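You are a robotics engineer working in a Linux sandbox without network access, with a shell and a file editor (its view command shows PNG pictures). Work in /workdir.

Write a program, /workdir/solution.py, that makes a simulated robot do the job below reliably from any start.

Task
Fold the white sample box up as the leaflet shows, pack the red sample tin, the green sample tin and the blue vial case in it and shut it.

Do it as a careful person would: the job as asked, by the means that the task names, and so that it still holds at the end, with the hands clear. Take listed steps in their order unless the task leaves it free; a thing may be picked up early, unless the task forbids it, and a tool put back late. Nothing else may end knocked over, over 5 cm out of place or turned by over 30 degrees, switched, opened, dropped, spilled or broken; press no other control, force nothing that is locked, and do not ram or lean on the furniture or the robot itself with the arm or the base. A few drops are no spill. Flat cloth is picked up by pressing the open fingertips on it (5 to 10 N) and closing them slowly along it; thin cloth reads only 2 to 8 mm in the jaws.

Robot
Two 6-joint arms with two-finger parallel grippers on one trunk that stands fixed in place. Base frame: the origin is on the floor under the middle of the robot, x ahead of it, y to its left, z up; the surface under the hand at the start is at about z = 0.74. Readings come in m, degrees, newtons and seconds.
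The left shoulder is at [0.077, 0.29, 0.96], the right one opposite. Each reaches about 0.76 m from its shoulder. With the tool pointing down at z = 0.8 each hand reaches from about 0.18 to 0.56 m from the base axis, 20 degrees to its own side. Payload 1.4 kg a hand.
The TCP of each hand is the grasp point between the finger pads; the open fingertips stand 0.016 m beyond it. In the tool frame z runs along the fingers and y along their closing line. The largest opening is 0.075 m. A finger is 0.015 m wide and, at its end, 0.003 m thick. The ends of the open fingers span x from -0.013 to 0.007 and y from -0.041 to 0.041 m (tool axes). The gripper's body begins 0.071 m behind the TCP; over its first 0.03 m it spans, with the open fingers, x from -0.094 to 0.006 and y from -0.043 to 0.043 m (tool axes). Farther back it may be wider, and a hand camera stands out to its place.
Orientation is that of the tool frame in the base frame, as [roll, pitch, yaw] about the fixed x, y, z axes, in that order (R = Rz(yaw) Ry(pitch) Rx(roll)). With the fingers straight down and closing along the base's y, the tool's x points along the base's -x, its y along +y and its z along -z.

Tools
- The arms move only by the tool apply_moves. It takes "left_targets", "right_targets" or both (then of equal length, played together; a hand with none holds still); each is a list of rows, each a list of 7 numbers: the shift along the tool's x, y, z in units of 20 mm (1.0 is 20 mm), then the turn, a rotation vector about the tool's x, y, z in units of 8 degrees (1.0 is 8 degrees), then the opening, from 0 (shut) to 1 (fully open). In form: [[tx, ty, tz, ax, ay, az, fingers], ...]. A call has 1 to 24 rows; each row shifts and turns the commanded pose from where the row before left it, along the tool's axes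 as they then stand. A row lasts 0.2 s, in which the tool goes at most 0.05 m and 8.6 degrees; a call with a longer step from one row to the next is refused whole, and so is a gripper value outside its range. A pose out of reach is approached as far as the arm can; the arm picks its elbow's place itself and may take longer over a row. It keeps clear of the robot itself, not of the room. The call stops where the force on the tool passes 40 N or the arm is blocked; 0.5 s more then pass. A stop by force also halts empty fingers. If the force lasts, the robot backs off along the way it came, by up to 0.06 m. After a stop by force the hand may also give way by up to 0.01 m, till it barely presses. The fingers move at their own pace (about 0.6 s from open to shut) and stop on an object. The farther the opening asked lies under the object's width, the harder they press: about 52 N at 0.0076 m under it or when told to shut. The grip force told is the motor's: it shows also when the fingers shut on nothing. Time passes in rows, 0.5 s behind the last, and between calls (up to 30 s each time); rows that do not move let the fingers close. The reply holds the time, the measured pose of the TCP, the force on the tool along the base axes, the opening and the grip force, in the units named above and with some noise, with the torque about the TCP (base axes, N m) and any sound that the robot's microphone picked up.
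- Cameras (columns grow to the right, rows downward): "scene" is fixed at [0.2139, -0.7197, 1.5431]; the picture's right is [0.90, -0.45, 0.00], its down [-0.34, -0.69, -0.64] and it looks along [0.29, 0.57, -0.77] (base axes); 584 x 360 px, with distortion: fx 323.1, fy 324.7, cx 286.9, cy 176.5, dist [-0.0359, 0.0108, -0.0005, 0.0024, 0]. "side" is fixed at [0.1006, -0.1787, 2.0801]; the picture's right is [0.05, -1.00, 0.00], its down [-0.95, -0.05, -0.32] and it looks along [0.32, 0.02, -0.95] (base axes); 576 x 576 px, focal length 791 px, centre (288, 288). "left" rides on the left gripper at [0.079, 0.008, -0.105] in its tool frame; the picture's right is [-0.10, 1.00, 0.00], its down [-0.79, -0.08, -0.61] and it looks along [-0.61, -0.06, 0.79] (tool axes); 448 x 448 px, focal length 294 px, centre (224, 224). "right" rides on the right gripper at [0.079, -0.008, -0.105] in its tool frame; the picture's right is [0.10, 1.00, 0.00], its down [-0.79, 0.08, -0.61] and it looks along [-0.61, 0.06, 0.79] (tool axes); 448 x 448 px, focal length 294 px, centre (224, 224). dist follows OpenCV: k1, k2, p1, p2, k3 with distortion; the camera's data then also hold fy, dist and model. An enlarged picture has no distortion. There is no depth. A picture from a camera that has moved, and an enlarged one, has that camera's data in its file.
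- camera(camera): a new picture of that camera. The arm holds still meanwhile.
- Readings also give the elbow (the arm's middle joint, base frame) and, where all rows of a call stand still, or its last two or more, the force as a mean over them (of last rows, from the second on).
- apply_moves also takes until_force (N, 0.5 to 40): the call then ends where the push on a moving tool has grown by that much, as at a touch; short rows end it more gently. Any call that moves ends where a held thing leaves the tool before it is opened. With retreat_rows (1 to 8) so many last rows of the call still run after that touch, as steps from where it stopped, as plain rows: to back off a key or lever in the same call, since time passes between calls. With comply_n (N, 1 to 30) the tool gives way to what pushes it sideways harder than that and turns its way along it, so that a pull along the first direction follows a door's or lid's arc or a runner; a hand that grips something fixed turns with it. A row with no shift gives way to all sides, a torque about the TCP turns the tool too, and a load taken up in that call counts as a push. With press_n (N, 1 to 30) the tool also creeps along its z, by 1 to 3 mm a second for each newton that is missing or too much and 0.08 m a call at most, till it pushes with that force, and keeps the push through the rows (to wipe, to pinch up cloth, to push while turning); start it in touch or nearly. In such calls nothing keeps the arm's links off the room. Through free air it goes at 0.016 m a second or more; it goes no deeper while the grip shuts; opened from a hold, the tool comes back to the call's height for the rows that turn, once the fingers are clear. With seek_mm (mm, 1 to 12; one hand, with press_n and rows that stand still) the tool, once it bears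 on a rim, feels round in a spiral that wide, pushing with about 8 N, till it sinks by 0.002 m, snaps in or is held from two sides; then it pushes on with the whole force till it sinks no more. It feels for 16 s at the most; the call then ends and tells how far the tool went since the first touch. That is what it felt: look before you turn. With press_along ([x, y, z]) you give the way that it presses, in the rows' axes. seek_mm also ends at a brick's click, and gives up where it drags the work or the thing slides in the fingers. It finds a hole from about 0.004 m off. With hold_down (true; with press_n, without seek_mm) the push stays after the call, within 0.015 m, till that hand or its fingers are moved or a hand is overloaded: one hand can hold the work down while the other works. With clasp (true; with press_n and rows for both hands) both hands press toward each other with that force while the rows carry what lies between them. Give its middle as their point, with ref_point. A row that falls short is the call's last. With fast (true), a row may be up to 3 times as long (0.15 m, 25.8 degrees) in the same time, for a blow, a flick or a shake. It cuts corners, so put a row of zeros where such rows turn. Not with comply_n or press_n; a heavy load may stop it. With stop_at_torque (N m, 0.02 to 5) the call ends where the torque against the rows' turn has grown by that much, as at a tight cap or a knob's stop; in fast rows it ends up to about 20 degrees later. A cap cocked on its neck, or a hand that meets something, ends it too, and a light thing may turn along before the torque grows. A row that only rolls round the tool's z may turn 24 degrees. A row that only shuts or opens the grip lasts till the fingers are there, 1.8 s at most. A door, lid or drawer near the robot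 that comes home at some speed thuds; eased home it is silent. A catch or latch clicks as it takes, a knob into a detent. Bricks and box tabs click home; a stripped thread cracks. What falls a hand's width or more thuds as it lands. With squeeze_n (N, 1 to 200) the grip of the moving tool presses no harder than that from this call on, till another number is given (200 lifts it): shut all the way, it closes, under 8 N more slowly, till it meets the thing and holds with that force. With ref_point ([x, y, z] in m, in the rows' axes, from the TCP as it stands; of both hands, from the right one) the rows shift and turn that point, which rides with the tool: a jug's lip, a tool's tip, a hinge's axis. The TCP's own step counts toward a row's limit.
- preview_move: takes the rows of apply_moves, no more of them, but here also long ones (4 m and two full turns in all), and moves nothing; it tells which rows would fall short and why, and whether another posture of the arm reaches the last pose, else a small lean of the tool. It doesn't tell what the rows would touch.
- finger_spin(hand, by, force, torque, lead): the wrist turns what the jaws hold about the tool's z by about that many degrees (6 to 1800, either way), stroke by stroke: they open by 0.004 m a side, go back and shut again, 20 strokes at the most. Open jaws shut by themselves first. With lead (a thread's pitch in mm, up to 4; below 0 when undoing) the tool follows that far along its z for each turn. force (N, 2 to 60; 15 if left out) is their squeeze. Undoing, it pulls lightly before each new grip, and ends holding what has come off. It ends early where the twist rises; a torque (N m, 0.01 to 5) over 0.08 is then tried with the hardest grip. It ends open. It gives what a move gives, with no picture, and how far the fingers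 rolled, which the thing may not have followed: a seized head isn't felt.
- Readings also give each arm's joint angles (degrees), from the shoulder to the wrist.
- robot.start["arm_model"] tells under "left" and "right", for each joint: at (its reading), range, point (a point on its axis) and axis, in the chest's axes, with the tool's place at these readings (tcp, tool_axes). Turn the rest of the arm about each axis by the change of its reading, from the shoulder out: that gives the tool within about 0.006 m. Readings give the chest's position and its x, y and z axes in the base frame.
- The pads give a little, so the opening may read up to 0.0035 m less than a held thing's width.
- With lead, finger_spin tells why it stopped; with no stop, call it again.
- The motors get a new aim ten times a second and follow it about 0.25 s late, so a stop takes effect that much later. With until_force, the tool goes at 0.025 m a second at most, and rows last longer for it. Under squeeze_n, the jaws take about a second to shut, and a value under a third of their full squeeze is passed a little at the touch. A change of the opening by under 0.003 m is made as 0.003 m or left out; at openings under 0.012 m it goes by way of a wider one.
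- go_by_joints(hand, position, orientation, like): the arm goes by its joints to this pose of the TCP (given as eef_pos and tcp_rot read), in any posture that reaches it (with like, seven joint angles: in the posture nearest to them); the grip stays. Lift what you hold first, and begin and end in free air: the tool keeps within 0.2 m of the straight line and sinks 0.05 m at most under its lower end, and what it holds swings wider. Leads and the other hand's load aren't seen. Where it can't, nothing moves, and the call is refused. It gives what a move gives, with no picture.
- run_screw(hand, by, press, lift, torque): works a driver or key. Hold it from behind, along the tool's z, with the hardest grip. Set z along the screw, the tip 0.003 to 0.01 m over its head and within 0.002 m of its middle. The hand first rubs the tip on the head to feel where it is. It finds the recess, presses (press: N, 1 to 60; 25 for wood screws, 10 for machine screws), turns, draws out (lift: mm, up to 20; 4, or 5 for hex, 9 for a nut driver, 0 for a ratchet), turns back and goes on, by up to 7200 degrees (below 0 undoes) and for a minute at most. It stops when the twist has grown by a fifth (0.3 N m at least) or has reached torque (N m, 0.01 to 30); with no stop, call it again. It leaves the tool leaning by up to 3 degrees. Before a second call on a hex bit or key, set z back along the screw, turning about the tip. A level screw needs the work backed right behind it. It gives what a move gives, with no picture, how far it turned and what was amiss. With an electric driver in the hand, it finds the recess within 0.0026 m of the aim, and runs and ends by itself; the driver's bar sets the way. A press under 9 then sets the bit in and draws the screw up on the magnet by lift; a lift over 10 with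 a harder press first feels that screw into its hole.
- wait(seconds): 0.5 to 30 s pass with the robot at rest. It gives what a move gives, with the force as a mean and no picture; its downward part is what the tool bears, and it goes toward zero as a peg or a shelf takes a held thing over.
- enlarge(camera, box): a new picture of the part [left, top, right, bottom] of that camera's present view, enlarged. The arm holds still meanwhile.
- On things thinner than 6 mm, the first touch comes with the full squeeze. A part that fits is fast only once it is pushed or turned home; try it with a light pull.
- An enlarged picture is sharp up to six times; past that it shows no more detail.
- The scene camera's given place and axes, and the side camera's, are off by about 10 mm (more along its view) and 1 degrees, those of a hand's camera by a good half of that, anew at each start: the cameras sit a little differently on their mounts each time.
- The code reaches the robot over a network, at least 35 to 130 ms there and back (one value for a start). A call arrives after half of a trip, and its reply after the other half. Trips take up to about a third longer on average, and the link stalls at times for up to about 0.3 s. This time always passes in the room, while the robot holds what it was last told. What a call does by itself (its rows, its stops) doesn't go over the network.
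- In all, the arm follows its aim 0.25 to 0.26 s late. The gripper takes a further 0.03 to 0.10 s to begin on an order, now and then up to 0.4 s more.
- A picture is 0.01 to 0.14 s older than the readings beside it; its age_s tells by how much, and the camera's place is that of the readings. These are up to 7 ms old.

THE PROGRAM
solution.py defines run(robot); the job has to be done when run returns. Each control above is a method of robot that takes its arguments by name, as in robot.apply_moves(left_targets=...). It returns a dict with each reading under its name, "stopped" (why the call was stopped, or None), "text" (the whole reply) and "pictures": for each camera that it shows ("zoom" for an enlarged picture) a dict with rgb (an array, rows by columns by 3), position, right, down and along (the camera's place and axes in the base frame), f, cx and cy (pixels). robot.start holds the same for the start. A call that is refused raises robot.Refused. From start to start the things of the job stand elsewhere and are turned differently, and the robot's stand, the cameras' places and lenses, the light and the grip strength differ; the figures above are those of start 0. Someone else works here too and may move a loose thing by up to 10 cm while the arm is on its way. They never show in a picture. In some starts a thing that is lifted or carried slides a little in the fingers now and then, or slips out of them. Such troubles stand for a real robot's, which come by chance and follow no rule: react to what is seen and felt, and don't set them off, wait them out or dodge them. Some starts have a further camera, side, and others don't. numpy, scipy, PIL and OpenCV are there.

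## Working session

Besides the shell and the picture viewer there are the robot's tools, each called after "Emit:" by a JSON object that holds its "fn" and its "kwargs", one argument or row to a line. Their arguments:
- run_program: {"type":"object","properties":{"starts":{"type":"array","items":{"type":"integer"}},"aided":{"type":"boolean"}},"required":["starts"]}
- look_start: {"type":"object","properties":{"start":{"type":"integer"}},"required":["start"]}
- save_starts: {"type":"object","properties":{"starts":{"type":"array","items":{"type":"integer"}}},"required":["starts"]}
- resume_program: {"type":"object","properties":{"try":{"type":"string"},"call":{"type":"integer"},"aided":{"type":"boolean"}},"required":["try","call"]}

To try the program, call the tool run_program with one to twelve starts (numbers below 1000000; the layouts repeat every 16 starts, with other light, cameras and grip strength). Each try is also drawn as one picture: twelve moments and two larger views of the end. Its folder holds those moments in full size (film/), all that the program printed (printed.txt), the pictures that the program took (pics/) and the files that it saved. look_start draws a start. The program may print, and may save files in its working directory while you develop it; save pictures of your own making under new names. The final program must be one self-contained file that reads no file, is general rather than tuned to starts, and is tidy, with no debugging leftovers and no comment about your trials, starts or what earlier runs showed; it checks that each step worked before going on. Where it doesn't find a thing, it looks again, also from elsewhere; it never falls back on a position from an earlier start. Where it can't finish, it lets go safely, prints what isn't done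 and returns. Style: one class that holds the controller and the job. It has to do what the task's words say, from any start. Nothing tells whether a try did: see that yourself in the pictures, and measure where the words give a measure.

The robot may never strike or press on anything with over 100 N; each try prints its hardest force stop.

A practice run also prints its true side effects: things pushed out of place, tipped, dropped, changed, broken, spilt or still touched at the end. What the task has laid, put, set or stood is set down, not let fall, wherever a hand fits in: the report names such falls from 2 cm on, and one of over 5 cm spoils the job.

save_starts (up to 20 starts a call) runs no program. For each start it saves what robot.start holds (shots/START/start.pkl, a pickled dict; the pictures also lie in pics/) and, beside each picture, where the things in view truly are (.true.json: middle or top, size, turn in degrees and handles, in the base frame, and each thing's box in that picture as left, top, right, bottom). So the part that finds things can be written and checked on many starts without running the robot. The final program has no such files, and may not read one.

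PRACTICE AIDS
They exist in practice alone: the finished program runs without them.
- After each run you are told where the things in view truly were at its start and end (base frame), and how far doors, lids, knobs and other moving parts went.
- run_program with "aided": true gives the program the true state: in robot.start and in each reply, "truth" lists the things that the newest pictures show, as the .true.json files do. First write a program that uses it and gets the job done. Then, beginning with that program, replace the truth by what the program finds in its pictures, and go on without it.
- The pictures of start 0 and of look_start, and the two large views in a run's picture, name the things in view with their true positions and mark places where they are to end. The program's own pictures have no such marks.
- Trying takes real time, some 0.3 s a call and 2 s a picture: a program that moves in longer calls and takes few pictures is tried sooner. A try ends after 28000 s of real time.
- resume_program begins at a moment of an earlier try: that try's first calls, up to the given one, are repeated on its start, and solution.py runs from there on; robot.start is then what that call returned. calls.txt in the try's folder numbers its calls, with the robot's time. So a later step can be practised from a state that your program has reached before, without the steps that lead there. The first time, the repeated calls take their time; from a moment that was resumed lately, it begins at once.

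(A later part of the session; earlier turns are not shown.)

```bash
cd /workdir; cat src/c_ctl.py src/x_dbg.py
```

```text
# ---------------------------------------------------------------- the controller and the job

# Each arm's error in the joints, true less read, as five terms a joint: zero offset, flex, drag by friction,
# play, and a rest that fades with the posture. The estimate holds the box's x, y, z and yaw before them.
ERROR_MEAN = np.r_[np.zeros(12), np.full(6, -.12), np.zeros(12)]
ERROR_SPREAD = np.r_[1.5, 2.5, 3, 3, 2.5, 2, .01, .08, .2, .8, .7, .1, np.full(6, .07),
                     .01, .01, .01, .3, .5, .7, .2, .15, .2, .3, .35, .3]
USUAL_TORQUES = vec(0, 10.5, 4.8, .3, 0, 0)
MOST_STRAIN = 85.   # a command much farther from the hand than this counts as a blocked arm


class Unfinished(Exception):
    """The job can't go on."""


class Mishap(Exception):
    """A step went wrong; it may be tried again."""


class BoxJob:
    def __init__(self, robot):
        self.robot, self.state = robot, robot.start
        self.mean = np.r_[0, 0, 740, 0, ERROR_MEAN, ERROR_MEAN]
        self.cov = np.diag(np.r_[15, 15, 3, 2, ERROR_SPREAD, ERROR_SPREAD] ** 2)
        self.folds = {name: 0. for name in NAMES[1:]}
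        self.arms = {}
        for k, hand in enumerate((LEFT, RIGHT)):
            chain = make_chain(robot.start['arm_model'][hand], vec(*robot.start['chest position']))
            self.arms[hand] = Record(chain=chain, terms=slice(4 + 30 * k, 34 + 30 * k), drag=np.zeros(6),
                                     seen_at=chain.at, mount=None, eye=None, opening=FULL_OPENING)
            self.find_mount(hand, make_view(robot.start['pictures'][hand]))
        for hand in self.arms:
            self.take_over(hand)

    # ------------------------------------------------------------ readings

    def call(self, control, **arguments):
        reply = getattr(self.robot, control)(**arguments)
        if 'left_eef_pos' in reply:
            self.state = reply
        return reply

    def read_pose(self, hand):
        return (vec(*self.state[hand + '_eef_pos']) * 1000,
                Rotation.from_euler('xyz', self.state[hand + '_tcp_rot'], degrees=True).as_matrix())

    def width(self, hand):
        return self.state[hand + '_width'] * 1000

    def grip(self, hand):
        return self.state[hand + '_grip_force']

    def read_joints(self, hand):
        return inverse(self.arms[hand].chain, *self.read_pose(hand), vec(*self.state[hand + '_joint angles'])[JOINTS], 5)[0]

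    def error_terms(self, arm, q):
        """The matrix that takes an arm's part of the estimate to its joints' errors at the angles q."""
        torques = gravity_torques(arm.chain, q)
        terms = np.ones(6), torques - USUAL_TORQUES, arm.drag, np.tanh(torques / .05), np.full(6, self.likeness(arm, q))
        return np.hstack([np.diag(term) for term in terms])

    @staticmethod
    def likeness(arm, q):
        return np.exp(-norm((q - arm.seen_at) * (1, 1, 1, 1, 1, .4)) / 60)

    def box_frame(self, mean=None):
        mean = self.mean if mean is None else mean
        return mean[:3], rz(mean[3])

    def to_box(self, place, turn):
        origin, axes = self.box_frame()
        return (place - origin) @ axes, axes.T @ turn

    def to_base(self, place, turn):
        origin, axes = self.box_frame()
        return origin + axes @ place, axes @ turn

    def true_pose(self, hand, q=None):
        """Where the fingers' end is taken to be, in the base frame."""
        arm = self.arms[hand]
        q = self.read_joints(hand) if q is None else q
        tcp, turn = forward(arm.chain, q + self.error_terms(arm, q) @ self.mean[arm.terms])[:2]
        return tcp + turn @ TIP, turn

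    def tip(self, hand):
        """Where the fingers' end is taken to be, in the box's frame."""
        return self.to_box(*self.true_pose(hand))

    # ------------------------------------------------------------ motion

    def resync(self, hand):
        """Takes the measured pose as the commanded one, as the robot does after a stop."""
        arm = self.arms[hand]
        arm.command, arm.q = self.read_pose(hand), self.read_joints(hand)
        arm.drag, arm.load, arm.strain = np.zeros(6), push(), np.zeros(6)

    def take_over(self, hand):
        """Sets the robot's commanded pose to a known one: that which the hand has now, in free air."""
        self.resync(hand)
        self.call('go_by_joints', hand=hand, position=self.state[hand + '_eef_pos'],
                  orientation=self.state[hand + '_tcp_rot'], like=self.state[hand + '_joint angles'])

    def aim(self, hand):
        """The pose that the hand was last sent to, in the box's frame, its opening and its load."""
        arm = self.arms[hand]
        return (*self.to_box(*self.true_pose(hand, arm.q)), arm.opening, arm.load)

    def command_for(self, arm, place, turn, load):
        """The pose to command so that the fingers' end truly comes to a pose in the box's frame and exerts a load."""
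        place, turn = self.to_base(place, turn)
        error = self.error_terms(arm, arm.q) @ self.mean[arm.terms]
        q, miss = inverse(arm.chain, place - turn @ TIP, turn, arm.q + error, 8)
        force, torque = load.reshape(2, 3) @ self.box_frame()[1].T
        jacobian = forward(arm.chain, q)[2]
        strain = (np.degrees(jacobian[:3]).T @ force / 1000
                  + jacobian[3:].T @ (torque + np.cross(turn @ TIP, force) / 1000)) / STIFFNESS
        strain *= MOST_STRAIN / max(norm(jacobian[:3] @ strain), MOST_STRAIN)
        q = q - self.error_terms(arm, q - error) @ self.mean[arm.terms]
        if miss > 3 or (q < arm.chain.range[0] - 1).any() or (q > arm.chain.range[1] + 1).any():
            raise Mishap(f'a pose is out of reach {np.round(q)} {miss:.0f}')
        change = q - arm.q + .1 * (strain - arm.strain)
        arm.load, arm.strain = load, strain
        arm.drag, arm.q = np.clip(arm.drag + np.sign(change) * np.maximum(np.abs(change) - .02, 0) / .08, -1, 1), q
        return forward(arm.chain, np.clip(q + strain + DEAD_BAND * arm.drag, *arm.chain.range))[:2]

    def leeway(self, hand, *stations):
        """By how many degrees the joints stay within their ranges at the worst of these stations."""
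        arm, least = self.arms[hand], np.inf
        for station in stations:
            place, turn = self.to_base(*station[:2])
            q, miss = inverse(arm.chain, place - turn @ TIP, turn, arm.chain.at, 30)
            q = q - self.error_terms(arm, q) @ self.mean[arm.terms]
            least = min(least, (q - arm.chain.range[0]).min(), (arm.chain.range[1] - q).min(), q[2] / 2 - 14, 40 - 40 * miss)
        return least

    def move(self, paths, step=25, swing=6, rest=0, **options):
        """Takes each hand through its stations (place, turn, opening, load; None keeps one); both pass theirs together."""
        before = {hand: Record(**vars(arm)) for hand, arm in self.arms.items()}
        try:
            rows = self.plan(paths, step, swing, rest)
        except Mishap:
            for hand, arm in before.items():
                vars(self.arms[hand]).update(vars(arm))
            raise
        heard = ''
        for first in range(0, len(next(iter(rows.values()))), 24):
            reply = self.call('apply_moves', **{hand + '_targets': rows[hand][first:first + 24] for hand in rows}, **options)
            trouble = reply['stopped'] or next((f'{key}: {reply[key]}' for key in reply if 'out of reach' in key), None)
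            if trouble:
                for hand in rows:
                    self.resync(hand)
                raise Mishap(f'a move was cut short ({trouble})')
            heard += reply['text']
        return heard

    def plan(self, paths, step, swing, rest):
        last = {hand: self.aim(hand) for hand in paths}
        rows = {hand: [] for hand in paths}
        for k in range(max(map(len, paths.values()))):
            legs = {}
            for hand, path in paths.items():
                station = path[k] if k < len(path) else ()
                station = (*(station if isinstance(station, tuple) else (station,)), None, None, None, None)
                goal = [old if new is None else new for old, new in zip(last[hand], station)]
                legs[hand], last[hand] = (last[hand], goal, rotvec(last[hand][1].T @ goal[1])), goal
            count = max(int(max(.1, norm(goal[0] - start[0]) / step, norm(turn) / swing, norm(goal[3][:3] - start[3][:3]) / 5) - .02) + 1
                        for start, goal, turn in legs.values())
            for part in np.arange(1, count + 1) / count:
                poses = {hand: self.command_for(self.arms[hand], start[0] + (goal[0] - start[0]) * part,
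                                                start[1] @ rot(turn * part), start[3] + (goal[3] - start[3]) * part)
                         for hand, (start, goal, turn) in legs.items()}
                self.add_rows(rows, poses, {hand: last[hand][2] for hand in paths})
        for _ in range(rest):
            self.add_rows(rows, {hand: self.arms[hand].command for hand in paths}, {hand: last[hand][2] for hand in paths})
        return rows

    def add_rows(self, rows, poses, openings):
        """Appends to each hand's rows as many as the longest way to these commanded poses needs."""
        ways = {hand: (place - self.arms[hand].command[0], rotvec(self.arms[hand].command[1].T @ turn))
                for hand, (place, turn) in poses.items()}
        count = max(int(max(norm(shift) / 49, norm(turn) / 8.5)) + 1 for shift, turn in ways.values())
        for hand, (shift, turn) in ways.items():
            arm = self.arms[hand]
            for k in range(count):
                axes = arm.command[1] @ rot(turn * k / count)
                rows[hand].append([*(shift @ axes / count / 20).tolist(), *(turn / count / 8).tolist(),
                                   float(np.clip(openings[hand] / FULL_OPENING, 0, 1))])
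            arm.command, arm.opening = poses[hand], openings[hand]

    def clench(self, hand, opening, squeeze=200):
        """Moves the fingers alone and waits till they are there."""
        self.arms[hand].opening = opening
        self.call('apply_moves', **{hand + '_targets': [[0.] * 6 + [opening / FULL_OPENING]]}, squeeze_n=squeeze)

    def travel(self, goals, height=85, rest=1):
        """Takes hands to (place, turn, opening) by way of a height at which they pass over the box."""
        paths = {}
        for hand, (place, turn, opening) in goals.items():
            start = self.aim(hand)[0]
            paths[hand] = [(vec(*start[:2], max(start[2], height)), None, None, push()),
                           (vec(*place[:2], max(place[2] + 15, height)), turn, opening), vec(*place) + 15 * UP,
                           vec(*place) + 6 * UP, vec(*place)]
        self.move(paths, step=35, swing=8.3, rest=rest)

    # ------------------------------------------------------------ calibration

    def loosen_box(self, shift, turn):
        """Tells the estimate that the box may have moved by about so much."""
        self.cov[:4, :4] += np.diag(vec(shift, shift, 0, turn) ** 2)

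    def find_mount(self, hand, view):
        """Notes where the hand's camera is said to sit and, once both open fingertips show, where it truly sits."""
        arm = self.arms[hand]
        if arm.mount is None:
            tcp, turn = self.read_pose(hand)
            arm.mount = Record(eye=(view.eye - tcp) @ turn, turn=turn.T @ view.turn)
        if arm.eye is None and self.state[hand + '_width'] > .07:
            arm.eye = find_eye(view, arm.mount, self.state[hand + '_width'] * 1000)

    def snap(self, hand):
        """A picture of a hand's camera, and the joint angles that the readings gave for it."""
        arm = self.arms[hand]
        view = make_view(self.call('camera', camera=hand)['pictures'][hand])
        self.find_mount(hand, view)
        turn = view.turn @ arm.mount.turn.T
        return view, inverse(arm.chain, view.eye - turn @ arm.mount.eye, turn, self.read_joints(hand), 5)[0]

    def look(self, hand, loose=None):
        """Fits the box to a hand's picture, and so mends the estimate and the loose folds (name: spread)."""
        arm, loose = self.arms[hand], loose or {}
        view, q = self.snap(hand)
        if arm.eye is None:
            return None
        rest, kept = np.arange(arm.terms.stop - 6, arm.terms.stop), self.likeness(arm, q) * .9
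        self.mean[rest] *= kept
        self.cov[rest] *= kept
        self.cov[:, rest] *= kept
        self.cov[rest, rest] += (1 - kept ** 2) * ERROR_SPREAD[-6:] ** 2
        arm.seen_at = q
        terms = self.error_terms(arm, q)
        tcp, turn, jacobian, _ = forward(arm.chain, q + terms @ self.mean[arm.terms])
        origin = self.mean[:3]
        # How the tool's pose about its TCP, as seen from the box, changes with the estimate.
        effect = np.zeros((6, len(self.mean)))
        effect[:, arm.terms], effect[:3, :3] = jacobian @ terms, -np.eye(3)
        effect[:, 3] = -np.r_[np.radians(np.cross((0, 0, 1), tcp - origin)), 0, 0, 1]
        spread = effect @ self.cov @ effect.T + np.diag(vec(.3, .3, .3, .1, .1, .1) ** 2)
        root = np.linalg.cholesky(spread)

        def model(x):
            change = root @ x[:6]
            axes = rot(change[3:]) @ turn
            eye, camera = self.to_box(tcp + change[:3] + axes @ arm.eye, axes @ arm.mount.turn)
            return {**self.folds, **{name: self.folds[name] + loose[name] * v for name, v in zip(loose, x[6:])}}, camera, eye

        doubt = 2.5 * np.sqrt(np.trace(spread[:3, :3])) + 5 * np.sqrt(np.trace(spread[3:, 3:])) + 2 * max(loose.values(), default=0)
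        reaches = [r for r in (70, 50, 30, 20, 14, 8) if r < doubt + 10]
        fit = max((fit_edges(view, model, 6 + len(loose), (*reaches[k:], 5, 3, 3)) for k in range(min(3, len(reaches)))),
                  key=lambda result: result.score)
        fit.view, fit.model = view, model
        fit.good = len(fit.fitting) > max(25, .5 * len(fit.shown))
        if fit.good:
            gain = self.cov @ effect.T @ np.linalg.inv(root).T
            self.folds = model(fit.x)[0]
            self.mean = self.mean + gain @ fit.x[:6]
            self.cov = self.cov - gain @ (np.eye(6) - fit.cov[:6, :6]) @ gain.T
        return fit


np.set_printoptions(precision=1, suppress=True, linewidth=200)
TRUE_NAMES = {'right side': 'near side', 'left side': 'far side', 'right back ear': 'near back ear', 'left back ear': 'far back ear',
  'right front ear': 'near front ear', 'left front ear': 'far front ear', 'front wall': 'front', 'wall top': 'top', 'inner wall': 'inner',
  'back wall': 'back', 'lid': 'lid', 'right lid wing': 'near wing', 'left lid wing': 'far wing', 'lid flap': 'flap'}
def short(n): return ''.join(w[0] for w in n.split()) if ' ' in n else n
class Dbg(BoxJob):
    n = 0; truth = None
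    def call(s, control, **k):
        r = BoxJob.call(s, control, **k); s.n += 1; s.truth = r.get('truth', s.truth)
        if 'left_eef_pos' in r:
            for l in r['text'].split('\n'):
                if l.strip() and not l.startswith(('time_s', 'left_', 'right_', 'chest', 'left joints', 'right joints')): print('   MSG', s.n, l[:200])
            if control == 'apply_moves':
                with open('log.txt', 'a') as f:
                    for h, a in s.arms.items():
                        q = s.read_joints(h); J = forward(a.chain, q)[2]; qc = inverse(a.chain, *a.command, q, 5)[0]
                        tau = np.degrees(J[:3]).T@r[h+'_wrist_force']/1000+J[3:].T@r[h+'_torque']
                        print(s.n, int(h == RIGHT), *np.round(np.r_[q, qc, tau, a.q, a.drag], 3), file=f)
        return r
    def mark(s, tag):
        import pickle
        d = {k: v for k, v in s.__dict__.items() if k not in ('robot', 'state', 'v0')}
        d['pics0'] = {c: {k: (np.zeros(np.shape(v), np.uint8) if k == 'rgb' else v) for k, v in p.items()} for c, p in getattr(s, 'pics0', None).items()}
        pickle.dump(d, open(f'mark_{tag}.pkl', 'wb')); print(f'MARK {tag} call {s.n} t={s.state["time_s"]:.0f}')
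    @classmethod
    def make(c, robot):
        if 'SAVED' not in globals():
            s = c(robot); s.pics0 = robot.start['pictures']; return s
        import pickle, base64, zlib
        s = c.__new__(c); s.__dict__.update(pickle.loads(zlib.decompress(base64.b64decode(SAVED)))); s.robot = robot; s.state = robot.start
        if 'left_eef_pos' not in s.state: s.call('wait', seconds=.5)
        return s
    def tfolds(s):
        return {TRUE_NAMES.get(t['name'][17:], t['name'][17:]): t['now'] for t in s.truth or [] if 'now' in t and t['name'].startswith('white sample box')}
    def tbox(s):
        for t in s.truth or []:
            if t['name'] == 'white sample box': return vec(t['centre'][0]*1000, t['centre'][1]*1000, t['centre'][2]*1000-1.5, (t['yaw'] % 360)-180, t['tilt'])
    def from_truth(s):
        s.truth = s.truth or s.robot.start['truth']; b = s.tbox(); s.mean[[0, 1, 3]] = b[[0, 1, 3]]; s.folds.update(s.tfolds())
        s.cov[:4, :] = 0; s.cov[:, :4] = 0; s.cov[:4, :4] = np.diag(vec(1, 1, .5, .5)**2)
    def ang(s):
        b = s.tbox(); o = ' '.join(f'{short(k)}={v:.0f}' for k, v in sorted(s.tfolds().items()) if abs(v) > .7 and (abs(v-89.6) > 1.5 or k in ('lid', 'back', 'flap')))
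        return o + ('' if b is None else f' | d {b[:4]-s.mean[:4]} t{b[4]:.0f}'.replace('  ', ' '))
    def say(s, h, tag=''):
        p, R = s.tip(h); a = s.aim(h)
        print(s.n, tag, h[0], p, 'e', p-a[0], 'r', rotvec(R@a[1].T), 'F', vec(*s.state[h+'_wrist_force'])@s.box_frame()[1], 'w', round(s.state[h+'_width']*1000, 1), 'g', round(s.state[h+'_grip_force']), s.ang())
    def look(s, h, loose=None, **k):
        p0, R0 = s.tip(h); f = BoxJob.look(s, h, loose, **k)
        if f is None: print(s.n, 'look', h, 'no eye'); return f
        p, R = s.tip(h)
        print(s.n, 'look', h[0], 'ok' if f.good else 'BAD', len(f.fitting), '/', len(f.shown), 'dp', p-p0, 'dr', rotvec(R@R0.T), ' '.join(f'{short(k)}={s.folds[k]:.0f}' for k in loose or {}))
        im = cv2.resize(np.ascontiguousarray(f.view.rgb[..., ::-1]), None, fx=2, fy=2, interpolation=cv2.INTER_CUBIC)
        for pts, col, r in ((f.found.expected, (0, 0, 255), 6), (f.found.pixels, (0, 255, 0), 4)):
            for u in pts: cv2.circle(im, tuple(int(round(a)) for a in ((u+.5)*2-.5)*4), r, col, -1, cv2.LINE_AA, 2)
        cv2.imwrite(f'fit{s.n:03d}.jpg', im)
        return f
    def zoom(s, cam, p=(0, 0, 20), size=330):
        v = make_view(s.pics0[cam]) if not hasattr(s, 'v0') or cam not in s.v0 else s.v0[cam]
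        s.v0 = {**getattr(s, 'v0', {}), cam: v}
        c = (s.to_base(vec(*p), np.eye(3))[0]-v.eye)@v.turn; uv = project(v, c); r = size/2*v.focal[0]/c[2]; uv = np.clip(uv, r, v.size-r)
        return s.call('enlarge', camera=cam, box=[int(uv[0]-r), int(uv[1]-r), int(uv[0]+r), int(uv[1]+r)])
    def trace(s, h, tag): s.say(h, tag)
    def to_standard(s, S=(395, -50, 0)):
        S = vec(*S); s.from_truth(); y0 = s.mean[3]
        s.travel({LEFT: (s.to_box(vec(330, 300, 900), DOWN)[0], tool(-y0), 75), RIGHT: (vec(-20, -40, 80), tool(-y0), 75)}, rest=3); s.look(RIGHT)
        for it in range(6):
            now = s.mean[[0, 1, 3]]; d = S-now
            if norm(d[:2]) < 10 and abs(d[2]) < 4: break
            s.drag(RIGHT, (0, -45), now+d*(*[min(1, 130/norm(d[:2]))]*2, min(1, 16/abs(d[2]))))
            s.look(RIGHT); print('   box', s.mean[:4], s.ang())
```

```bash
cd /workdir; cat src/d_fold.py src/e_lid.py
```

```text
    # ------------------------------------------------------------ moving the blank

    def press(self, grips, force=17):
        """Sets each hand's shut fingers down on the card at its (spot, turn)."""
        self.travel({hand: (vec(*spot, 30), turn, 0) for hand, (spot, turn) in grips.items()}, rest=0)
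        self.move({hand: landing(vec(*spot, CARD + 1), push(z=-force)) for hand, (spot, turn) in grips.items()}, step=15)

    def lift_off(self, *hands, height=70):
        self.move({hand: [(None, None, None, push()), self.aim(hand)[0] + height * UP] for hand in hands}, step=35, rest=1)

    def drag(self, hand, spot, goal, turn=None):
        """Slides the box to goal (x, y in the base frame) under fingertips that are pressed on it at spot."""
        spot, shift = vec(*spot, CARD), vec(*(goal[:2] - self.mean[:2]), 0) @ self.box_frame()[1]
        along = shift / norm(shift)
        turn = tool(-self.mean[3]) if turn is None else turn
        self.travel({hand: (spot + 25 * UP, turn, FULL_OPENING)})
        self.move({hand: [*landing(spot, push(z=-14)), (None, None, None, push(*(5 * along[:2]), -14)), spot + 1.05 * shift]},
                  step=12, rest=1)
        moved = self.tip(hand)[0] - spot
        self.lift_off(hand)
        self.mean[:2] += (self.box_frame()[1] @ moved)[:2]
        self.loosen_box(4 + .08 * norm(shift), 2 + .03 * norm(shift))

    # ------------------------------------------------------------ folding

    def pinch(self, hand, name):
        """Lifts a flat panel's edge well off the table with one hand.

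        One pad is closed against the panel's edge while the other fingertip, pressed on the card, slides
        just over the crease. The hand then rolls about the crease and takes the panel along.
        """
        spot, outward, length = CREASES[name]
        out, hinge, span = rz(outward)[:, 0], vec(*spot, CARD), length - 5

        def station(inset, lean, width, opening=None, force=19, share=1., inward=0):
            along = out * cos(lean) + UP * sin(lean)
            return (hinge - inset * out + along * width / 2, tool((outward + 90) % 180, lean, outward) @ ry(-skew),
                    opening or width, push(*(-force * UP - inward * along), at=-along * width / 2 * share))

        for roll, skew in ((54, 0), (54, 8), (50, 8), (50, 16), (46, 16), (46, 24), (42, 24), (38, 24)):
            if self.leeway(hand, station(10, -3, length + 15), station(-3, roll, span)) > 4:
                break
        for tilt in (-2, -.5, -3.5, -1.5, 1):
            down = station(10, tilt, length + 15, share=.2)
            self.travel({hand: (down[0] + 55 * UP, down[1], FULL_OPENING)}, height=85 if tilt == -2 else 55)
            self.look(hand)
            self.move({hand: [(down[0] + 25 * UP, *down[1:3]), *landing(down[0], down[3])]}, step=15)
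            self.move({hand: [station(min(10, width - length + 2), tilt, width, share=.2)
                              for width in np.linspace(length + 15, span, 6)[1:]]}, rest=1)
            self.move({hand: [station(-3, tilt, span, span + 4, share=.7)]}, rest=1)
            self.move({hand: [station(-3, tilt, span, span - 8, share=.7, inward=4)]}, rest=4, squeeze_n=10)
            self.trace(hand, f'bite {name} {roll} {skew} {tilt}')
            lean = 0
            if self.width(hand) > length - 7.5 and self.grip(hand) > 4:
                lean = roll
                self.move({hand: [station(-3, part, span, span - 8, inward=4) for part in np.linspace(tilt, roll, 25)[1:]]})
                self.call('wait', seconds=1.5)
                self.trace(hand, 'roll')
            held = lean and self.grip(hand) > 3.5
            self.move({hand: [station(-5, lean, span + 8, FULL_OPENING, 10), station(-5, lean, FULL_OPENING, force=10),
                              station(-5, lean / 2, FULL_OPENING, force=0), (down[0] + 60 * UP, down[1])]},
                      step=35, swing=8, rest=1, squeeze_n=200)
            self.loosen_box(4, 1)
            if held:
                self.folds[name] = set_angle(roll) - 2
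                return True
        return False

    def sweep(self, hand, name, turn, offset, peak, last_force=5, lean=0, spot=None):
        """Pushes a lifted panel over to peak with the shut fingers, sets the crease and eases it back."""
        spot, outward, length = spot or CREASES[name][0], *CREASES[name][1:]
        out, hinge, angle = rz(outward)[:, 0], vec(*spot, CARD / 2), self.folds[name]
        grip = np.clip(length * sin(angle) - 6, 6, 12)

        def station(fold, share=1):
            along, normal = out * cos(fold) + UP * sin(fold), out * sin(fold) - UP * cos(fold)
            depth = np.interp(fold, (45, 75), (grip, 12)) if angle < 60 else 7
            force = share * np.interp(fold, (30, 60, 135, max(peak, 136)), (5 if angle < 30 else 0, 1.5, 4.5, last_force))
            if fold < 90:
                return hinge + length * along + CARD / 2 * normal - depth * UP + offset * out, turn, 0, push(*(-force * out))
            return (hinge + (length - depth) * along + (CARD / 2 + offset * sin(fold)) * normal,
                    rot(np.cross(UP, out) * np.interp(fold, (90, 135), (0, lean))) @ turn, 0, push(*(-force * normal)))

        start = station(angle, 0)[0]
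        self.travel({hand: (start + 14 * out + 55 * UP, turn, 0)})
        self.look(hand, {name: 3})
        self.move({hand: [start + 14 * out + 12 * UP, start + 14 * out + 5 * UP, start + 14 * out]}, step=15, rest=1)
        self.move({hand: [start, *(station(fold) for fold in np.linspace(angle, peak, int((peak - angle) / 9) + 2))]}, step=8)
        self.call('wait', seconds=4.5 if peak > 120 else 2)
        self.trace(hand, 'peak')
        back = set_angle(peak) - 20
        self.move({hand: [*(station(fold, 0) for fold in np.linspace(peak, back, 7)), station(back, 0)[0] + 8 * out + 45 * UP]}, step=15)
        self.loosen_box(3, 1.5)
        self.folds[name] = set_angle(peak)

    def carry(self, hand, side, *goals):
        """Takes the box by a raised side wall and slides it through goals (x, y, yaw in the base frame)."""
        spot, outward, _ = CREASES[side]
        out = rz(outward)[:, 0]
        place, turn = vec(*spot, 22), tool(90) @ ry(-12)
        self.travel({hand: (place + 6 * out + 50 * UP, turn, 60)})
        self.look(hand, {side: 5})
        self.move({hand: [place + 6 * out, (place + 2 * out, None, 25), (place, None, 0)]}, step=12, rest=4, squeeze_n=45)
        self.trace(hand, 'gripped')
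        start, poses = self.mean[[0, 1, 3]], []
        for goal in goals:
            count = int(max(norm(goal[:2] - start[:2]) / 15, abs(goal[2] - start[2]) / 3)) + 1
            poses, start = [*poses, *np.linspace(start, goal, count + 1)[1:]], goal
        self.move({hand: [self.to_box(vec(x, y, self.mean[2]) + rz(yaw) @ (place + 2 * UP), rz(yaw) @ turn) for x, y, yaw in poses]}, rest=2)
        self.mean[[0, 1, 3]] = goals[-1]
        self.loosen_box(5, 2)
        self.move({hand: [(place + 3 * out, None, 20), (place + 8 * out, None, 50), (), place + 8 * out + 60 * UP]}, rest=1)
        self.look(hand, {side: 5})

    def fold_ear(self, hand, which, end, peak=152):
        """Takes an ear by its faces and turns it in about its crease, while the side wall stays upright."""
        side, ear = which + ' side', f'{which} {end} ear'
        across, along = 1 if which == 'far' else -1, 1 if end == 'front' else -1

        def spot(fold, radius=38):
            return vec(across * (86.5 - radius * sin(fold)), along * (78.2 + radius * cos(fold)), 31)

        def station(fold, opening, rise=0):
            return spot(fold) + rise * UP, tool(across * along * (fold - 90)) @ ry(-14 * (across > 0) * fold / peak), opening

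        first = next((fold for fold in (0, 8, 16) if self.leeway(hand, station(fold, 0)) > 4), 24)
        inward = (spot(first + 1) - spot(first - 1)) / norm(spot(first + 1) - spot(first - 1))
        around = spot(self.folds[ear] - 24, 44) + 24 * inward
        if self.folds[ear] > first:
            first = self.folds[ear]
            around = spot(first)
        self.travel({hand: (around + 50 * UP, station(first, 0)[1], 48)})
        self.look(hand, {side: 3, ear: 5})
        self.move({hand: [around + 8 * UP, around]}, step=12, rest=1)
        self.move({hand: [((around + spot(first)) / 2, None, 30), station(first, 12)]}, step=8, rest=1)
        self.clench(hand, 0, 18)
        self.trace(hand, 'ear held')
        held = self.width(hand) > 1.8
        if held:
            self.move({hand: [station(fold, 0) for fold in np.linspace(first, peak, 18)[1:]]}, swing=8)
            self.call('wait', seconds=4)
            self.trace(hand, 'ear peak')
            held = self.width(hand) > 1.5
            self.move({hand: [station(fold, 0) for fold in np.linspace(peak, set_angle(peak) + 3, 8)[1:]]}, swing=8)
        place = self.aim(hand)[0]
        self.move({hand: [(None, None, 25), (), place + 30 * UP, place + 60 * UP]}, rest=1, squeeze_n=200)
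        self.folds[ear] = set_angle(peak) if held else self.folds[ear]
        self.loosen_box(2, 1)
        return held

    def roll_front(self, hand):
        """Raises the front wall by its inner wall, rolls that over the ears and presses the tabs home."""
        lifted, across, turn = self.folds['inner'], -58, tool(0, 26, 180)

        def station(front, top, inner, depth, opening, force):
            """One fingertip on the inner wall's outer face, the other that opening farther forward."""
            frame, total = panel_frames({'front': front, 'top': top, 'inner': inner})['inner'], front + top + inner
            if total < 90:
                place, along = frame[0] @ vec(across, 185, 0) + frame[1] + vec(0, 3.5, -depth), vec(0, -1, 0)
            else:
                place, along = frame[0] @ vec(across, 183.9 - depth, 0) + frame[1], vec(0, -sin(total), cos(total))
                place = place + vec(0, np.interp(total, (150, 210), (3, 0)), 0)
            opening = opening if opening > 0 else 83.1 - opening - place[1]
            return place + (0, opening / 2, 0), turn, opening, push(*(force * along))

        grip = np.clip(46.4 * sin(lifted) - 6, 6, 10)
        path = [station(97 * part, 13 * min(1, 3 * part), lifted + (58 - lifted) * part, np.interp(part, (.2, .5), (grip, 10)),
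                        np.interp(part, (.15, .75), (.1, 58)), 3) for part in np.linspace(0, 1, 17)]
        start = path[0][0] + (0, 14, 0)
        self.travel({hand: (start + 60 * UP, turn, 0)})
        self.look(hand)
        self.move({hand: [start + 12 * UP, start + 5 * UP, start]}, step=15, rest=1, squeeze_n=200)
        self.move({hand: path}, step=10)
        self.trace(hand, 'over')
        self.move({hand: [station(front, 13, inner, 9, -gap, force) for front, inner, gap, force in (
            (96, 70, 14, 4), (96, 80, 12, 4), (96, 90, 10, 5), (94, 100, 8, 6), (94, 110, 6, 7), (94, 120, 4, 7))]}, step=8, rest=1)
        self.trace(hand, 'down')
        self.move({hand: [(vec(across, 73, 24), turn, 22, push(z=-5))]}, rest=1)
        heard = self.move({hand: [(vec(across, 78, 24), turn, 0, push(z=-3))]}, rest=4)
        heard += self.move({hand: [(None, None, 13)]}, rest=3)
        self.trace(hand, 'eased')
        # The gripper's body now lies over the middle of the ridge and presses it down.
        for height, force in ((20, 6), (16, 12), (14, 18), (12, 24), (12, 24), (11, 26), (10, 28)):
            heard += self.move({hand: [(vec(across, 76, height), turn, 13, push(z=-force, at=(110, 0, 35)))]}, step=6, rest=2)
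            if force > 20:
                heard += self.move({hand: [(None, None, 0)]}, rest=4) + self.move({hand: [(None, None, 13)]}, rest=3)
            self.trace(hand, 'pressed')
            if heard.count('click') >= 2:
                break
        self.move({hand: [(None, None, 30, push())]}, rest=2)
        self.move({hand: [self.aim(hand)[0] + 60 * UP]})
        self.loosen_box(3, 1.5)
        if heard.count('click') < 2:
            return False
        self.folds.update(dict.fromkeys(('front', 'top', 'inner', 'far side', 'near side', 'far front ear', 'near front ear'), 89.5))
        return True

    # ------------------------------------------------------------ the lid

    @staticmethod
    def on_lid(name, distance, back, lid, flap=0):
        """A point on the outer face of the lid or its flap, that far from the crease, and the face's inward normal."""
        turn, shift = panel_frames({'back': back, 'lid': lid, 'flap': flap})[name]
        return turn @ vec(0, PANELS[name][1][1] - distance, 0) + shift, turn[:, 2]

    def lift_lid(self, hand, peak=48):
        """Takes the upright flap by its faces and lifts the lid and the back wall about the base's crease."""
        flap = self.folds['flap']

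        def station(back, opening, force=0, distance=19):
            place, inward = self.on_lid('flap', distance, back, 0, flap)
            return (place + CARD / 2 * inward, tool(0, 90 - flap - back, 90), opening, push(*(force * rx(-back) @ vec(0, -3, 1))))

        self.travel({hand: station(0, 40, distance=75)[:3]})
        self.look(hand, {'flap': 3})
        flap = self.folds['flap']
        self.move({hand: [station(0, 40, distance=30), station(0, 40), station(0, 14)]}, step=12, rest=1)
        self.clench(hand, 0, 20)
        self.trace(hand, 'flap held')
        held, rest = self.width(hand) > 1.8, 0
        if held:
            self.move({hand: [station(back, 0, 1) for back in np.linspace(0, peak, 13)[1:]]}, rest=2)
            self.trace(hand, 'lifted')
            held, rest = self.width(hand) > 1.5, set_angle(peak)
            self.move({hand: [station(back, 0) for back in np.linspace(peak, rest, 6)[1:]]})
        self.move({hand: [station(rest, 30), (), station(rest, 30, distance=70)]}, rest=1, squeeze_n=200)
        self.folds['back'] = rest if held else 0
        return held

    def raise_lid(self, hand):
        """Pushes the lifted lid over the upright from behind, sets both its creases and eases it back."""
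        turn = tool(0, 50, 90)

        def station(angle, force=0, gap=0):
            place, inward = self.on_lid('lid', 130, min(angle, 90), max(angle - 90, 0))
            return place - (3 + gap + 20 * sin(max(53 - angle, 0))) * inward, turn, 0, push(*(force * inward))

        rest = self.folds['back']
        start = station(rest, gap=10)[0]
        self.travel({hand: (start + (0, -60, 30), turn, 0)}, height=130)
        self.move({hand: [start + (0, -35, 5), start, *(station(angle, .8) for angle in np.linspace(rest, 120, 18))]})
        self.call('wait', seconds=4)
        self.trace(hand, 'peak')
        self.move({hand: [*(station(angle) for angle in np.linspace(114, 48, 10)), station(48)[0] + (0, -50, 0)]}, rest=1)
        self.folds.update(back=43, lid=12)

    def jaws(self, back, lid, force, gap=0, backing=0):
        """Open jaws round the lid's crease: one fingertip on the lid, the other just behind the back wall."""
        place, inward = self.on_lid('lid', 30, back, lid)
        place, across = place - gap * inward, vec(0, cos(50), sin(50))
        opening = max((place[1] + 86) / cos(50), 48) if backing else 56
        return place - (opening / 2 + 1.5) * across, tool(0, 50, 90), opening, push(*(force * inward + (0, backing, 0)))

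    def swing_lid(self):
        """The right hand brings the back wall and the lid over while the left one backs the box."""
        def stop(force, gap=0):
            return vec(0, 85 + gap, 28), tool(0, 45, -90), 0, push(y=-force)

        self.travel({LEFT: (stop(0, 15)[0] + 60 * UP, stop(0)[1], 0)})
        self.look(LEFT, {'back': 4, 'lid': 3})
        back, lid = self.folds['back'], self.folds['lid']
        start = self.jaws(back, lid, 0, 8)
        self.move({RIGHT: [(vec(0, -260, 90), *start[1:3])]})
        self.move({LEFT: [stop(0, 15), stop(0, 5), stop(0)], RIGHT: [start[0] + (0, -40, 15), start[0] + (0, -15, 0), start]}, rest=1)
        self.trace(RIGHT, 'behind')
        for way in ([(fold, lid, 1.5) for fold in np.linspace(back, 90, 8)], [(90, fold, 3) for fold in np.linspace(lid, 35, 5)],
                    [(90, fold, 3.5) for fold in np.linspace(42, 60, 4)]):
            stations = [self.jaws(*pose) for pose in way]
            self.move({RIGHT: stations, LEFT: [stop(station[3][1] / 2) for station in stations]}, step=10, rest=1)
            self.trace(RIGHT, 'over')
        self.folds.update({'back': 90, 'lid': 60, 'far back ear': 91, 'near back ear': 91})
        self.move({LEFT: [stop(0, 25), vec(0, 120, 135)]}, rest=1)

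    def tuck_flap(self):
        """The left hand bends the flap in and leads it down behind the front wall while the right one backs the box."""
        def tuck(lid, flap, force, gap=0):
            place, inward = self.on_lid('flap', 22, 90, lid, flap)
            return place - (2 + gap) * inward, tool(0, 45, -90), 0, push(*(force * inward))

        lid, rest = self.folds['lid'], self.folds['flap']
        self.move({LEFT: [tuck(lid, rest, 0, 12), tuck(lid, rest, 0, 2)], RIGHT: [self.jaws(90, lid, 3.5, 0, .01)]}, step=12, rest=1)
        self.trace(LEFT, 'touch')
        for way in ([(lid + 1, 90, 1.5), (lid + 2, 100, 2.5), (lid + 3, 108, 3.5)], [(70, 109, 3.5), (75, 109, 3.5)], [(78, 107, 3.5), (81, 104, 3)]):
            self.move({LEFT: [tuck(*pose) for pose in way], RIGHT: [self.jaws(90, fold, 2, 0, force * .6) for fold, _, force in way]}, step=8, rest=1)
            self.trace(LEFT, 'tuck'), self.trace(RIGHT, 'tuck')
        self.move({LEFT: [(self.aim(LEFT)[0] + (0, 14, 10), None, None, push()), vec(0, 90, 105), (vec(0, 55, 105), tool(0, 25, -90))],
                   RIGHT: [self.jaws(90, 83, 5, 0, .01)]}, rest=1)
        self.trace(LEFT, 'above')
        self.move({LEFT: [(vec(0, 57, height), None, None, push(z=-force)) for height, force in ((80, 0), (70, 2), (60, 3), (52, 5), (50, 10))],
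                   RIGHT: [self.jaws(90, *pose) for pose in ((83, 4), (83, 3), (86, 2), (89, 0, 2), (89, 0, 10))]}, step=8, rest=1)
        self.trace(LEFT, 'pressed')
        self.move({RIGHT: [self.aim(RIGHT)[0] + (0, -50, 40)]})
        self.call('wait', seconds=4)
        self.trace(LEFT, 'pressed')
        self.lift_off(LEFT)
        self.folds.update(back=90, lid=90, flap=90)
```

```bash
cd /workdir; cat exp/i2.py; echo ------; cat exp/i5.py; echo ------; cat exp/f2.py; echo -----; cat exp/g6.py; echo ----; cat off.py; ls exp runs | tr '\n' ' '
```

```text
def sweep(self, hand, name, turn, offset, peak, lean=0, spot=None, extra=0):
    spot, outward, length = spot or CREASES[name][0], *CREASES[name][1:]
    out, hinge, angle = rz(outward)[:, 0], vec(*spot, CARD / 2), self.folds[name]
    grip = np.clip(length * sin(angle) / 2, 6, 10)

    def station(fold, share=1):
        along, normal = out * cos(fold) + UP * sin(fold), out * sin(fold) - UP * cos(fold)
        depth = np.interp(fold, (45, 75), (grip, 10))
        force = share * (np.interp(fold, (angle, angle + 10, 60, 90, 163), (0, 2.5, 2.5, 4.5, 7.5)) + extra * np.clip((fold - 135) / 20, 0, 1))
        if fold < 90:
            return hinge + length * along + CARD / 2 * normal - depth * UP + offset * out, turn, 0, push(*(-force * out))
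        return (hinge + (length - depth) * along + (CARD / 2 + offset * sin(fold)) * normal,
                rot(np.cross(UP, out) * np.interp(fold, (90, 135), (0, lean))) @ turn, 0, push(*(-force * normal)))

    start = station(angle, 0)[0]
    self.travel({hand: (start + 14 * out + 55 * UP, turn, 0)})
    self.look(hand, {name: 3})
    self.move({hand: [start + 14 * out + 14 * UP, start + 14 * out + 5 * UP, start + 14 * out + 2 * UP]}, step=15, rest=1)
    self.trace(hand, 'low')
    self.move({hand: [start + 4 * out]}, step=8); self.trace(hand, 'near')
    folds = np.linspace(angle, peak, int((peak - angle) / 9) + 2)
    for k in range(0, len(folds), 3):
        self.move({hand: [station(fold) for fold in folds[k:k + 3]]}, step=8); self.trace(hand, f'f{folds[k:k+3][-1]:.0f}')
    self.call('wait', seconds=4.5)
    self.trace(hand, 'peak')
    back = set_angle(peak) - 20
    self.move({hand: [*(station(fold, 0) for fold in np.linspace(peak, back, 7)), station(back, 0)[0] + 8 * out + 45 * UP]}, step=15)
    self.loosen_box(3, 1.5)
    self.folds[name] = set_angle(peak)


def run(robot):
    s = Dbg.make(robot); R = RIGHT; L = LEFT
    s.ang = lambda f=s.ang: ' '.join(w for w in f().split(' ') if not w.startswith(('fbe', 'fs=', 'inner', 'nbe', 'ns=', 'top', 'ffe', 'nfe', 'front')))
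    s.move({L: [(None, None, None, push(z=-23))]}); s.trace(L, 'hold')
    sweep(s, R, 'near wing', tool(80, 16, 80), 4, 163, 0, (-82.3, -215)); s.look(R, {'near wing': 5}); print(s.ang())
    s.folds.update(s.tfolds())
    sweep(s, R, 'far wing', tool(0, 18, 50), 8, 163, 20, (82.3, -205)); s.look(R, {'far wing': 5}); print(s.ang())
    s.folds.update(s.tfolds()); del s.ang
    s.mark('wings')
    sweep(s, R, 'flap', tool(0, 10, 90), 3, 122); s.look(R, {'flap': 5}); print(s.ang())
    s.zoom('scene', (0, -150, 30), 400)
    s.mark('flap')
------


def run(robot):
    s = Dbg.make(robot); R = RIGHT; L = LEFT
    s.swing_lid(); s.look(L, {'lid': 4}); print(s.ang())
    s.mark('over')
    t = s.tfolds(); s.folds.update(t); s.mean[1] = s.tbox()[1] - 4
    s.tuck_flap()
    print(s.ang())
    s.call('wait', seconds=5); s.look(L, {'lid': 3}); print(s.ang())
    s.zoom('scene', (0, -0, 40), 350)
    s.mark('shut')
------


def run(robot):
    s = Dbg.make(robot); R = RIGHT; L = LEFT
    s.from_truth(); y0 = s.mean[3]
    s.travel({L: (s.to_box(vec(330, 300, 900), DOWN)[0], tool(-y0), 75), R: (vec(-20, -40, 80), tool(-y0), 75)}, rest=3); s.look(R)
    print(s.pinch(R, 'far side'))
    s.travel({L: (vec(0, 110, 80), tool(0, 25, -60), 75)}, rest=2); s.look(L)
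    s.press({L: ((0, 60), tool(0, 30, -70))})
    s.sweep(R, 'far side', tool(0, 18, 50), 8, 147, 11); s.look(R, {'far side': 5}); print(s.ang())
    s.lift_off(L); s.travel({L: (vec(0, 250, 110), tool(0), 75)})
    s.carry(R, 'far side', vec(400, -60, 0)); print(s.ang()); s.mark('carried')
    for nm in ('near side', 'near wing', 'far wing', 'flap'):
        print(s.pinch(R, nm))
    s.travel({R: (vec(0, -220, 100), tool(0), 75)})
    print(s.pinch(L, 'inner')); s.mark('pinched')
    s.press({L: ((0, 60), tool(0, 30, -70))})
    s.sweep(R, 'near side', tool(80, 10, 0), 4, 147, 11); s.look(R, {'near side': 5}); print(s.ang()); s.mark('sides')
    s.folds.update(s.tfolds())
    for which in ('far', 'near'):
        s.fold_ear(R, which, 'back')
    s.lift_off(L); s.travel({L: (vec(0, 220, 110), tool(0), 75)})
    s.drag(R, (0, 0), vec(380, -5), tool(0)); s.look(R); print(s.ang())
    s.travel({R: (vec(0, -60, 80), tool(0, 30, 70), 0)}); s.look(R)
    s.press({R: ((0, -30), tool(0, 30, 70))})
    for which in ('far', 'near'):
        s.fold_ear(L, which, 'front')
    s.look(L); print(s.ang()); s.mark('ears')
-----


def run(robot):
    s = Dbg.make(robot); R = RIGHT; L = LEFT
    for nm in ('near side', 'near wing', 'far wing', 'flap'):
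        print(s.pinch(R, nm))
    s.travel({R: (vec(0, -220, 100), tool(0), 75)}); s.mark('pre')
    print(s.pinch(L, 'top')); s.mark('pinched')
    s.press({L: ((0, 60), tool(0, 30, -70))})
    s.sweep(R, 'near side', tool(80, 3, 0), 4, 154, 16); s.look(R, {'near side': 5}); print(s.ang())
    s.folds.update(s.tfolds())
    s.sweep(R, 'far side', tool(0, 18, 50), 8, 156, 19, 20); s.look(R, {'far side': 5}); print(s.ang()); s.mark('sides')
    s.folds.update(s.tfolds())
    for which in ('far', 'near'):
        s.fold_ear(R, which, 'back')
    s.lift_off(L); s.travel({L: (vec(0, 220, 110), tool(0), 75)})
    s.drag(R, (0, 0), vec(380, -5), tool(0)); s.look(R); print(s.ang())
    s.travel({R: (vec(0, -60, 80), tool(0, 30, 70), 0)}); s.look(R)
    s.press({R: ((0, -30), tool(0, 30, 70))})
    for which in ('far', 'near'):
        s.fold_ear(L, which, 'front')
    s.look(L); print(s.ang()); s.mark('ears')
    s.folds.update(s.tfolds())
    s.roll_front(L, tool(0))
    s.look(L); print(s.ang()); s.zoom('side', (0, 60, 20), 300)
    s.mark('front')
----
import os,sys,glob,pickle,json
os.chdir('/workdir')
exec(''.join(open(_f).read() for _f in sorted(glob.glob('src/[a-h]_*.py'))))
np.set_printoptions(precision=1,suppress=True,linewidth=200)
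def loadpic(f):
    f=f.rsplit('.',1)[0]; j=json.load(open(f+'.json')); j['rgb']=cv2.imread(f+'.png')[...,::-1]; return j
LAY=np.load('layouts.npy')
def tile(ims,cols,w,out='v/a.png'):
    ims=[cv2.resize(i,(w,int(i.shape[0]*w/i.shape[1])),interpolation=cv2.INTER_AREA) for i in ims]; h=max(i.shape[0] for i in ims)
    M=np.zeros((h*((len(ims)+cols-1)//cols),w*cols,3),np.uint8)
    for k,i in enumerate(ims): M[k//cols*h:k//cols*h+i.shape[0],k%cols*w:k%cols*w+w]=i
    cv2.imwrite(out,M)
ST=pickle.load(open('shots/1/start.pkl','rb'))
CH={h:make_chain(ST['arm_model'][h],vec(*ST['chest position'])) for h in (LEFT,RIGHT)}
def reach(h,box,p,T,q=None):
    "joint angles and the least margin to a limit (deg); box=(x,y,yaw)"
    B=rz(box[2]); P=vec(box[0],box[1],740)+B@p; T=B@T; c=CH[h]
    q,m=inverse(c,P-T@TIP,T,c.at if q is None else q,30)
    if m>1 or q[2]<2: return q,-99
    return q,min((q-c.range[0]).min(),(c.range[1]-q).min(),(q[2]-25)/2)
exp: e1.py e2.py e3.py f1.py f2.py f3.py f4.py g1.py g2.py g3.py g4.py g5.py g6.py g7.py g8.py h1.py i1.py i2.py i3.py i4.py i5.py p1.py p10.py p2.py p3.py p4.py p5.py p6.py p7.py p8.py p9.py q1.py q2.py q3.py q4.py r1.py r2.py r3.py r4.py s1.py  runs: 002_start0 004_start1 005_start1 005_start18 006_start1 007_start1 008_start1 009_start1 010_start1 010_start15 010_start7 011_start1 012_start1 013_start15 014_start1 015_start1 016_start15 017_start15 018_start15 019_start15 020_start15 021_start15 022_start15 023_start15 024_start15 025_start14 025_start15 026_start15 027_start14 027_start15 028_start15 029_start14 029_start15 030_start14 031_start14 031_start15 032_start14 032_start15 033_start15 034_start15 035_start14 035_start15 036_start15 037_start15 038_start15 039_start15 040_start15 041_start15 042_start15 043_start15 044_start15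 045_start15 046_start15 047_start15 048_start15 049_start15 050_start15 051_start15 052_start15 053_start15 054_start15 055_start15 056_start15 057_start15 058_start15 059_start15 060_start15 061_start15 062_start15 063_start15 
```

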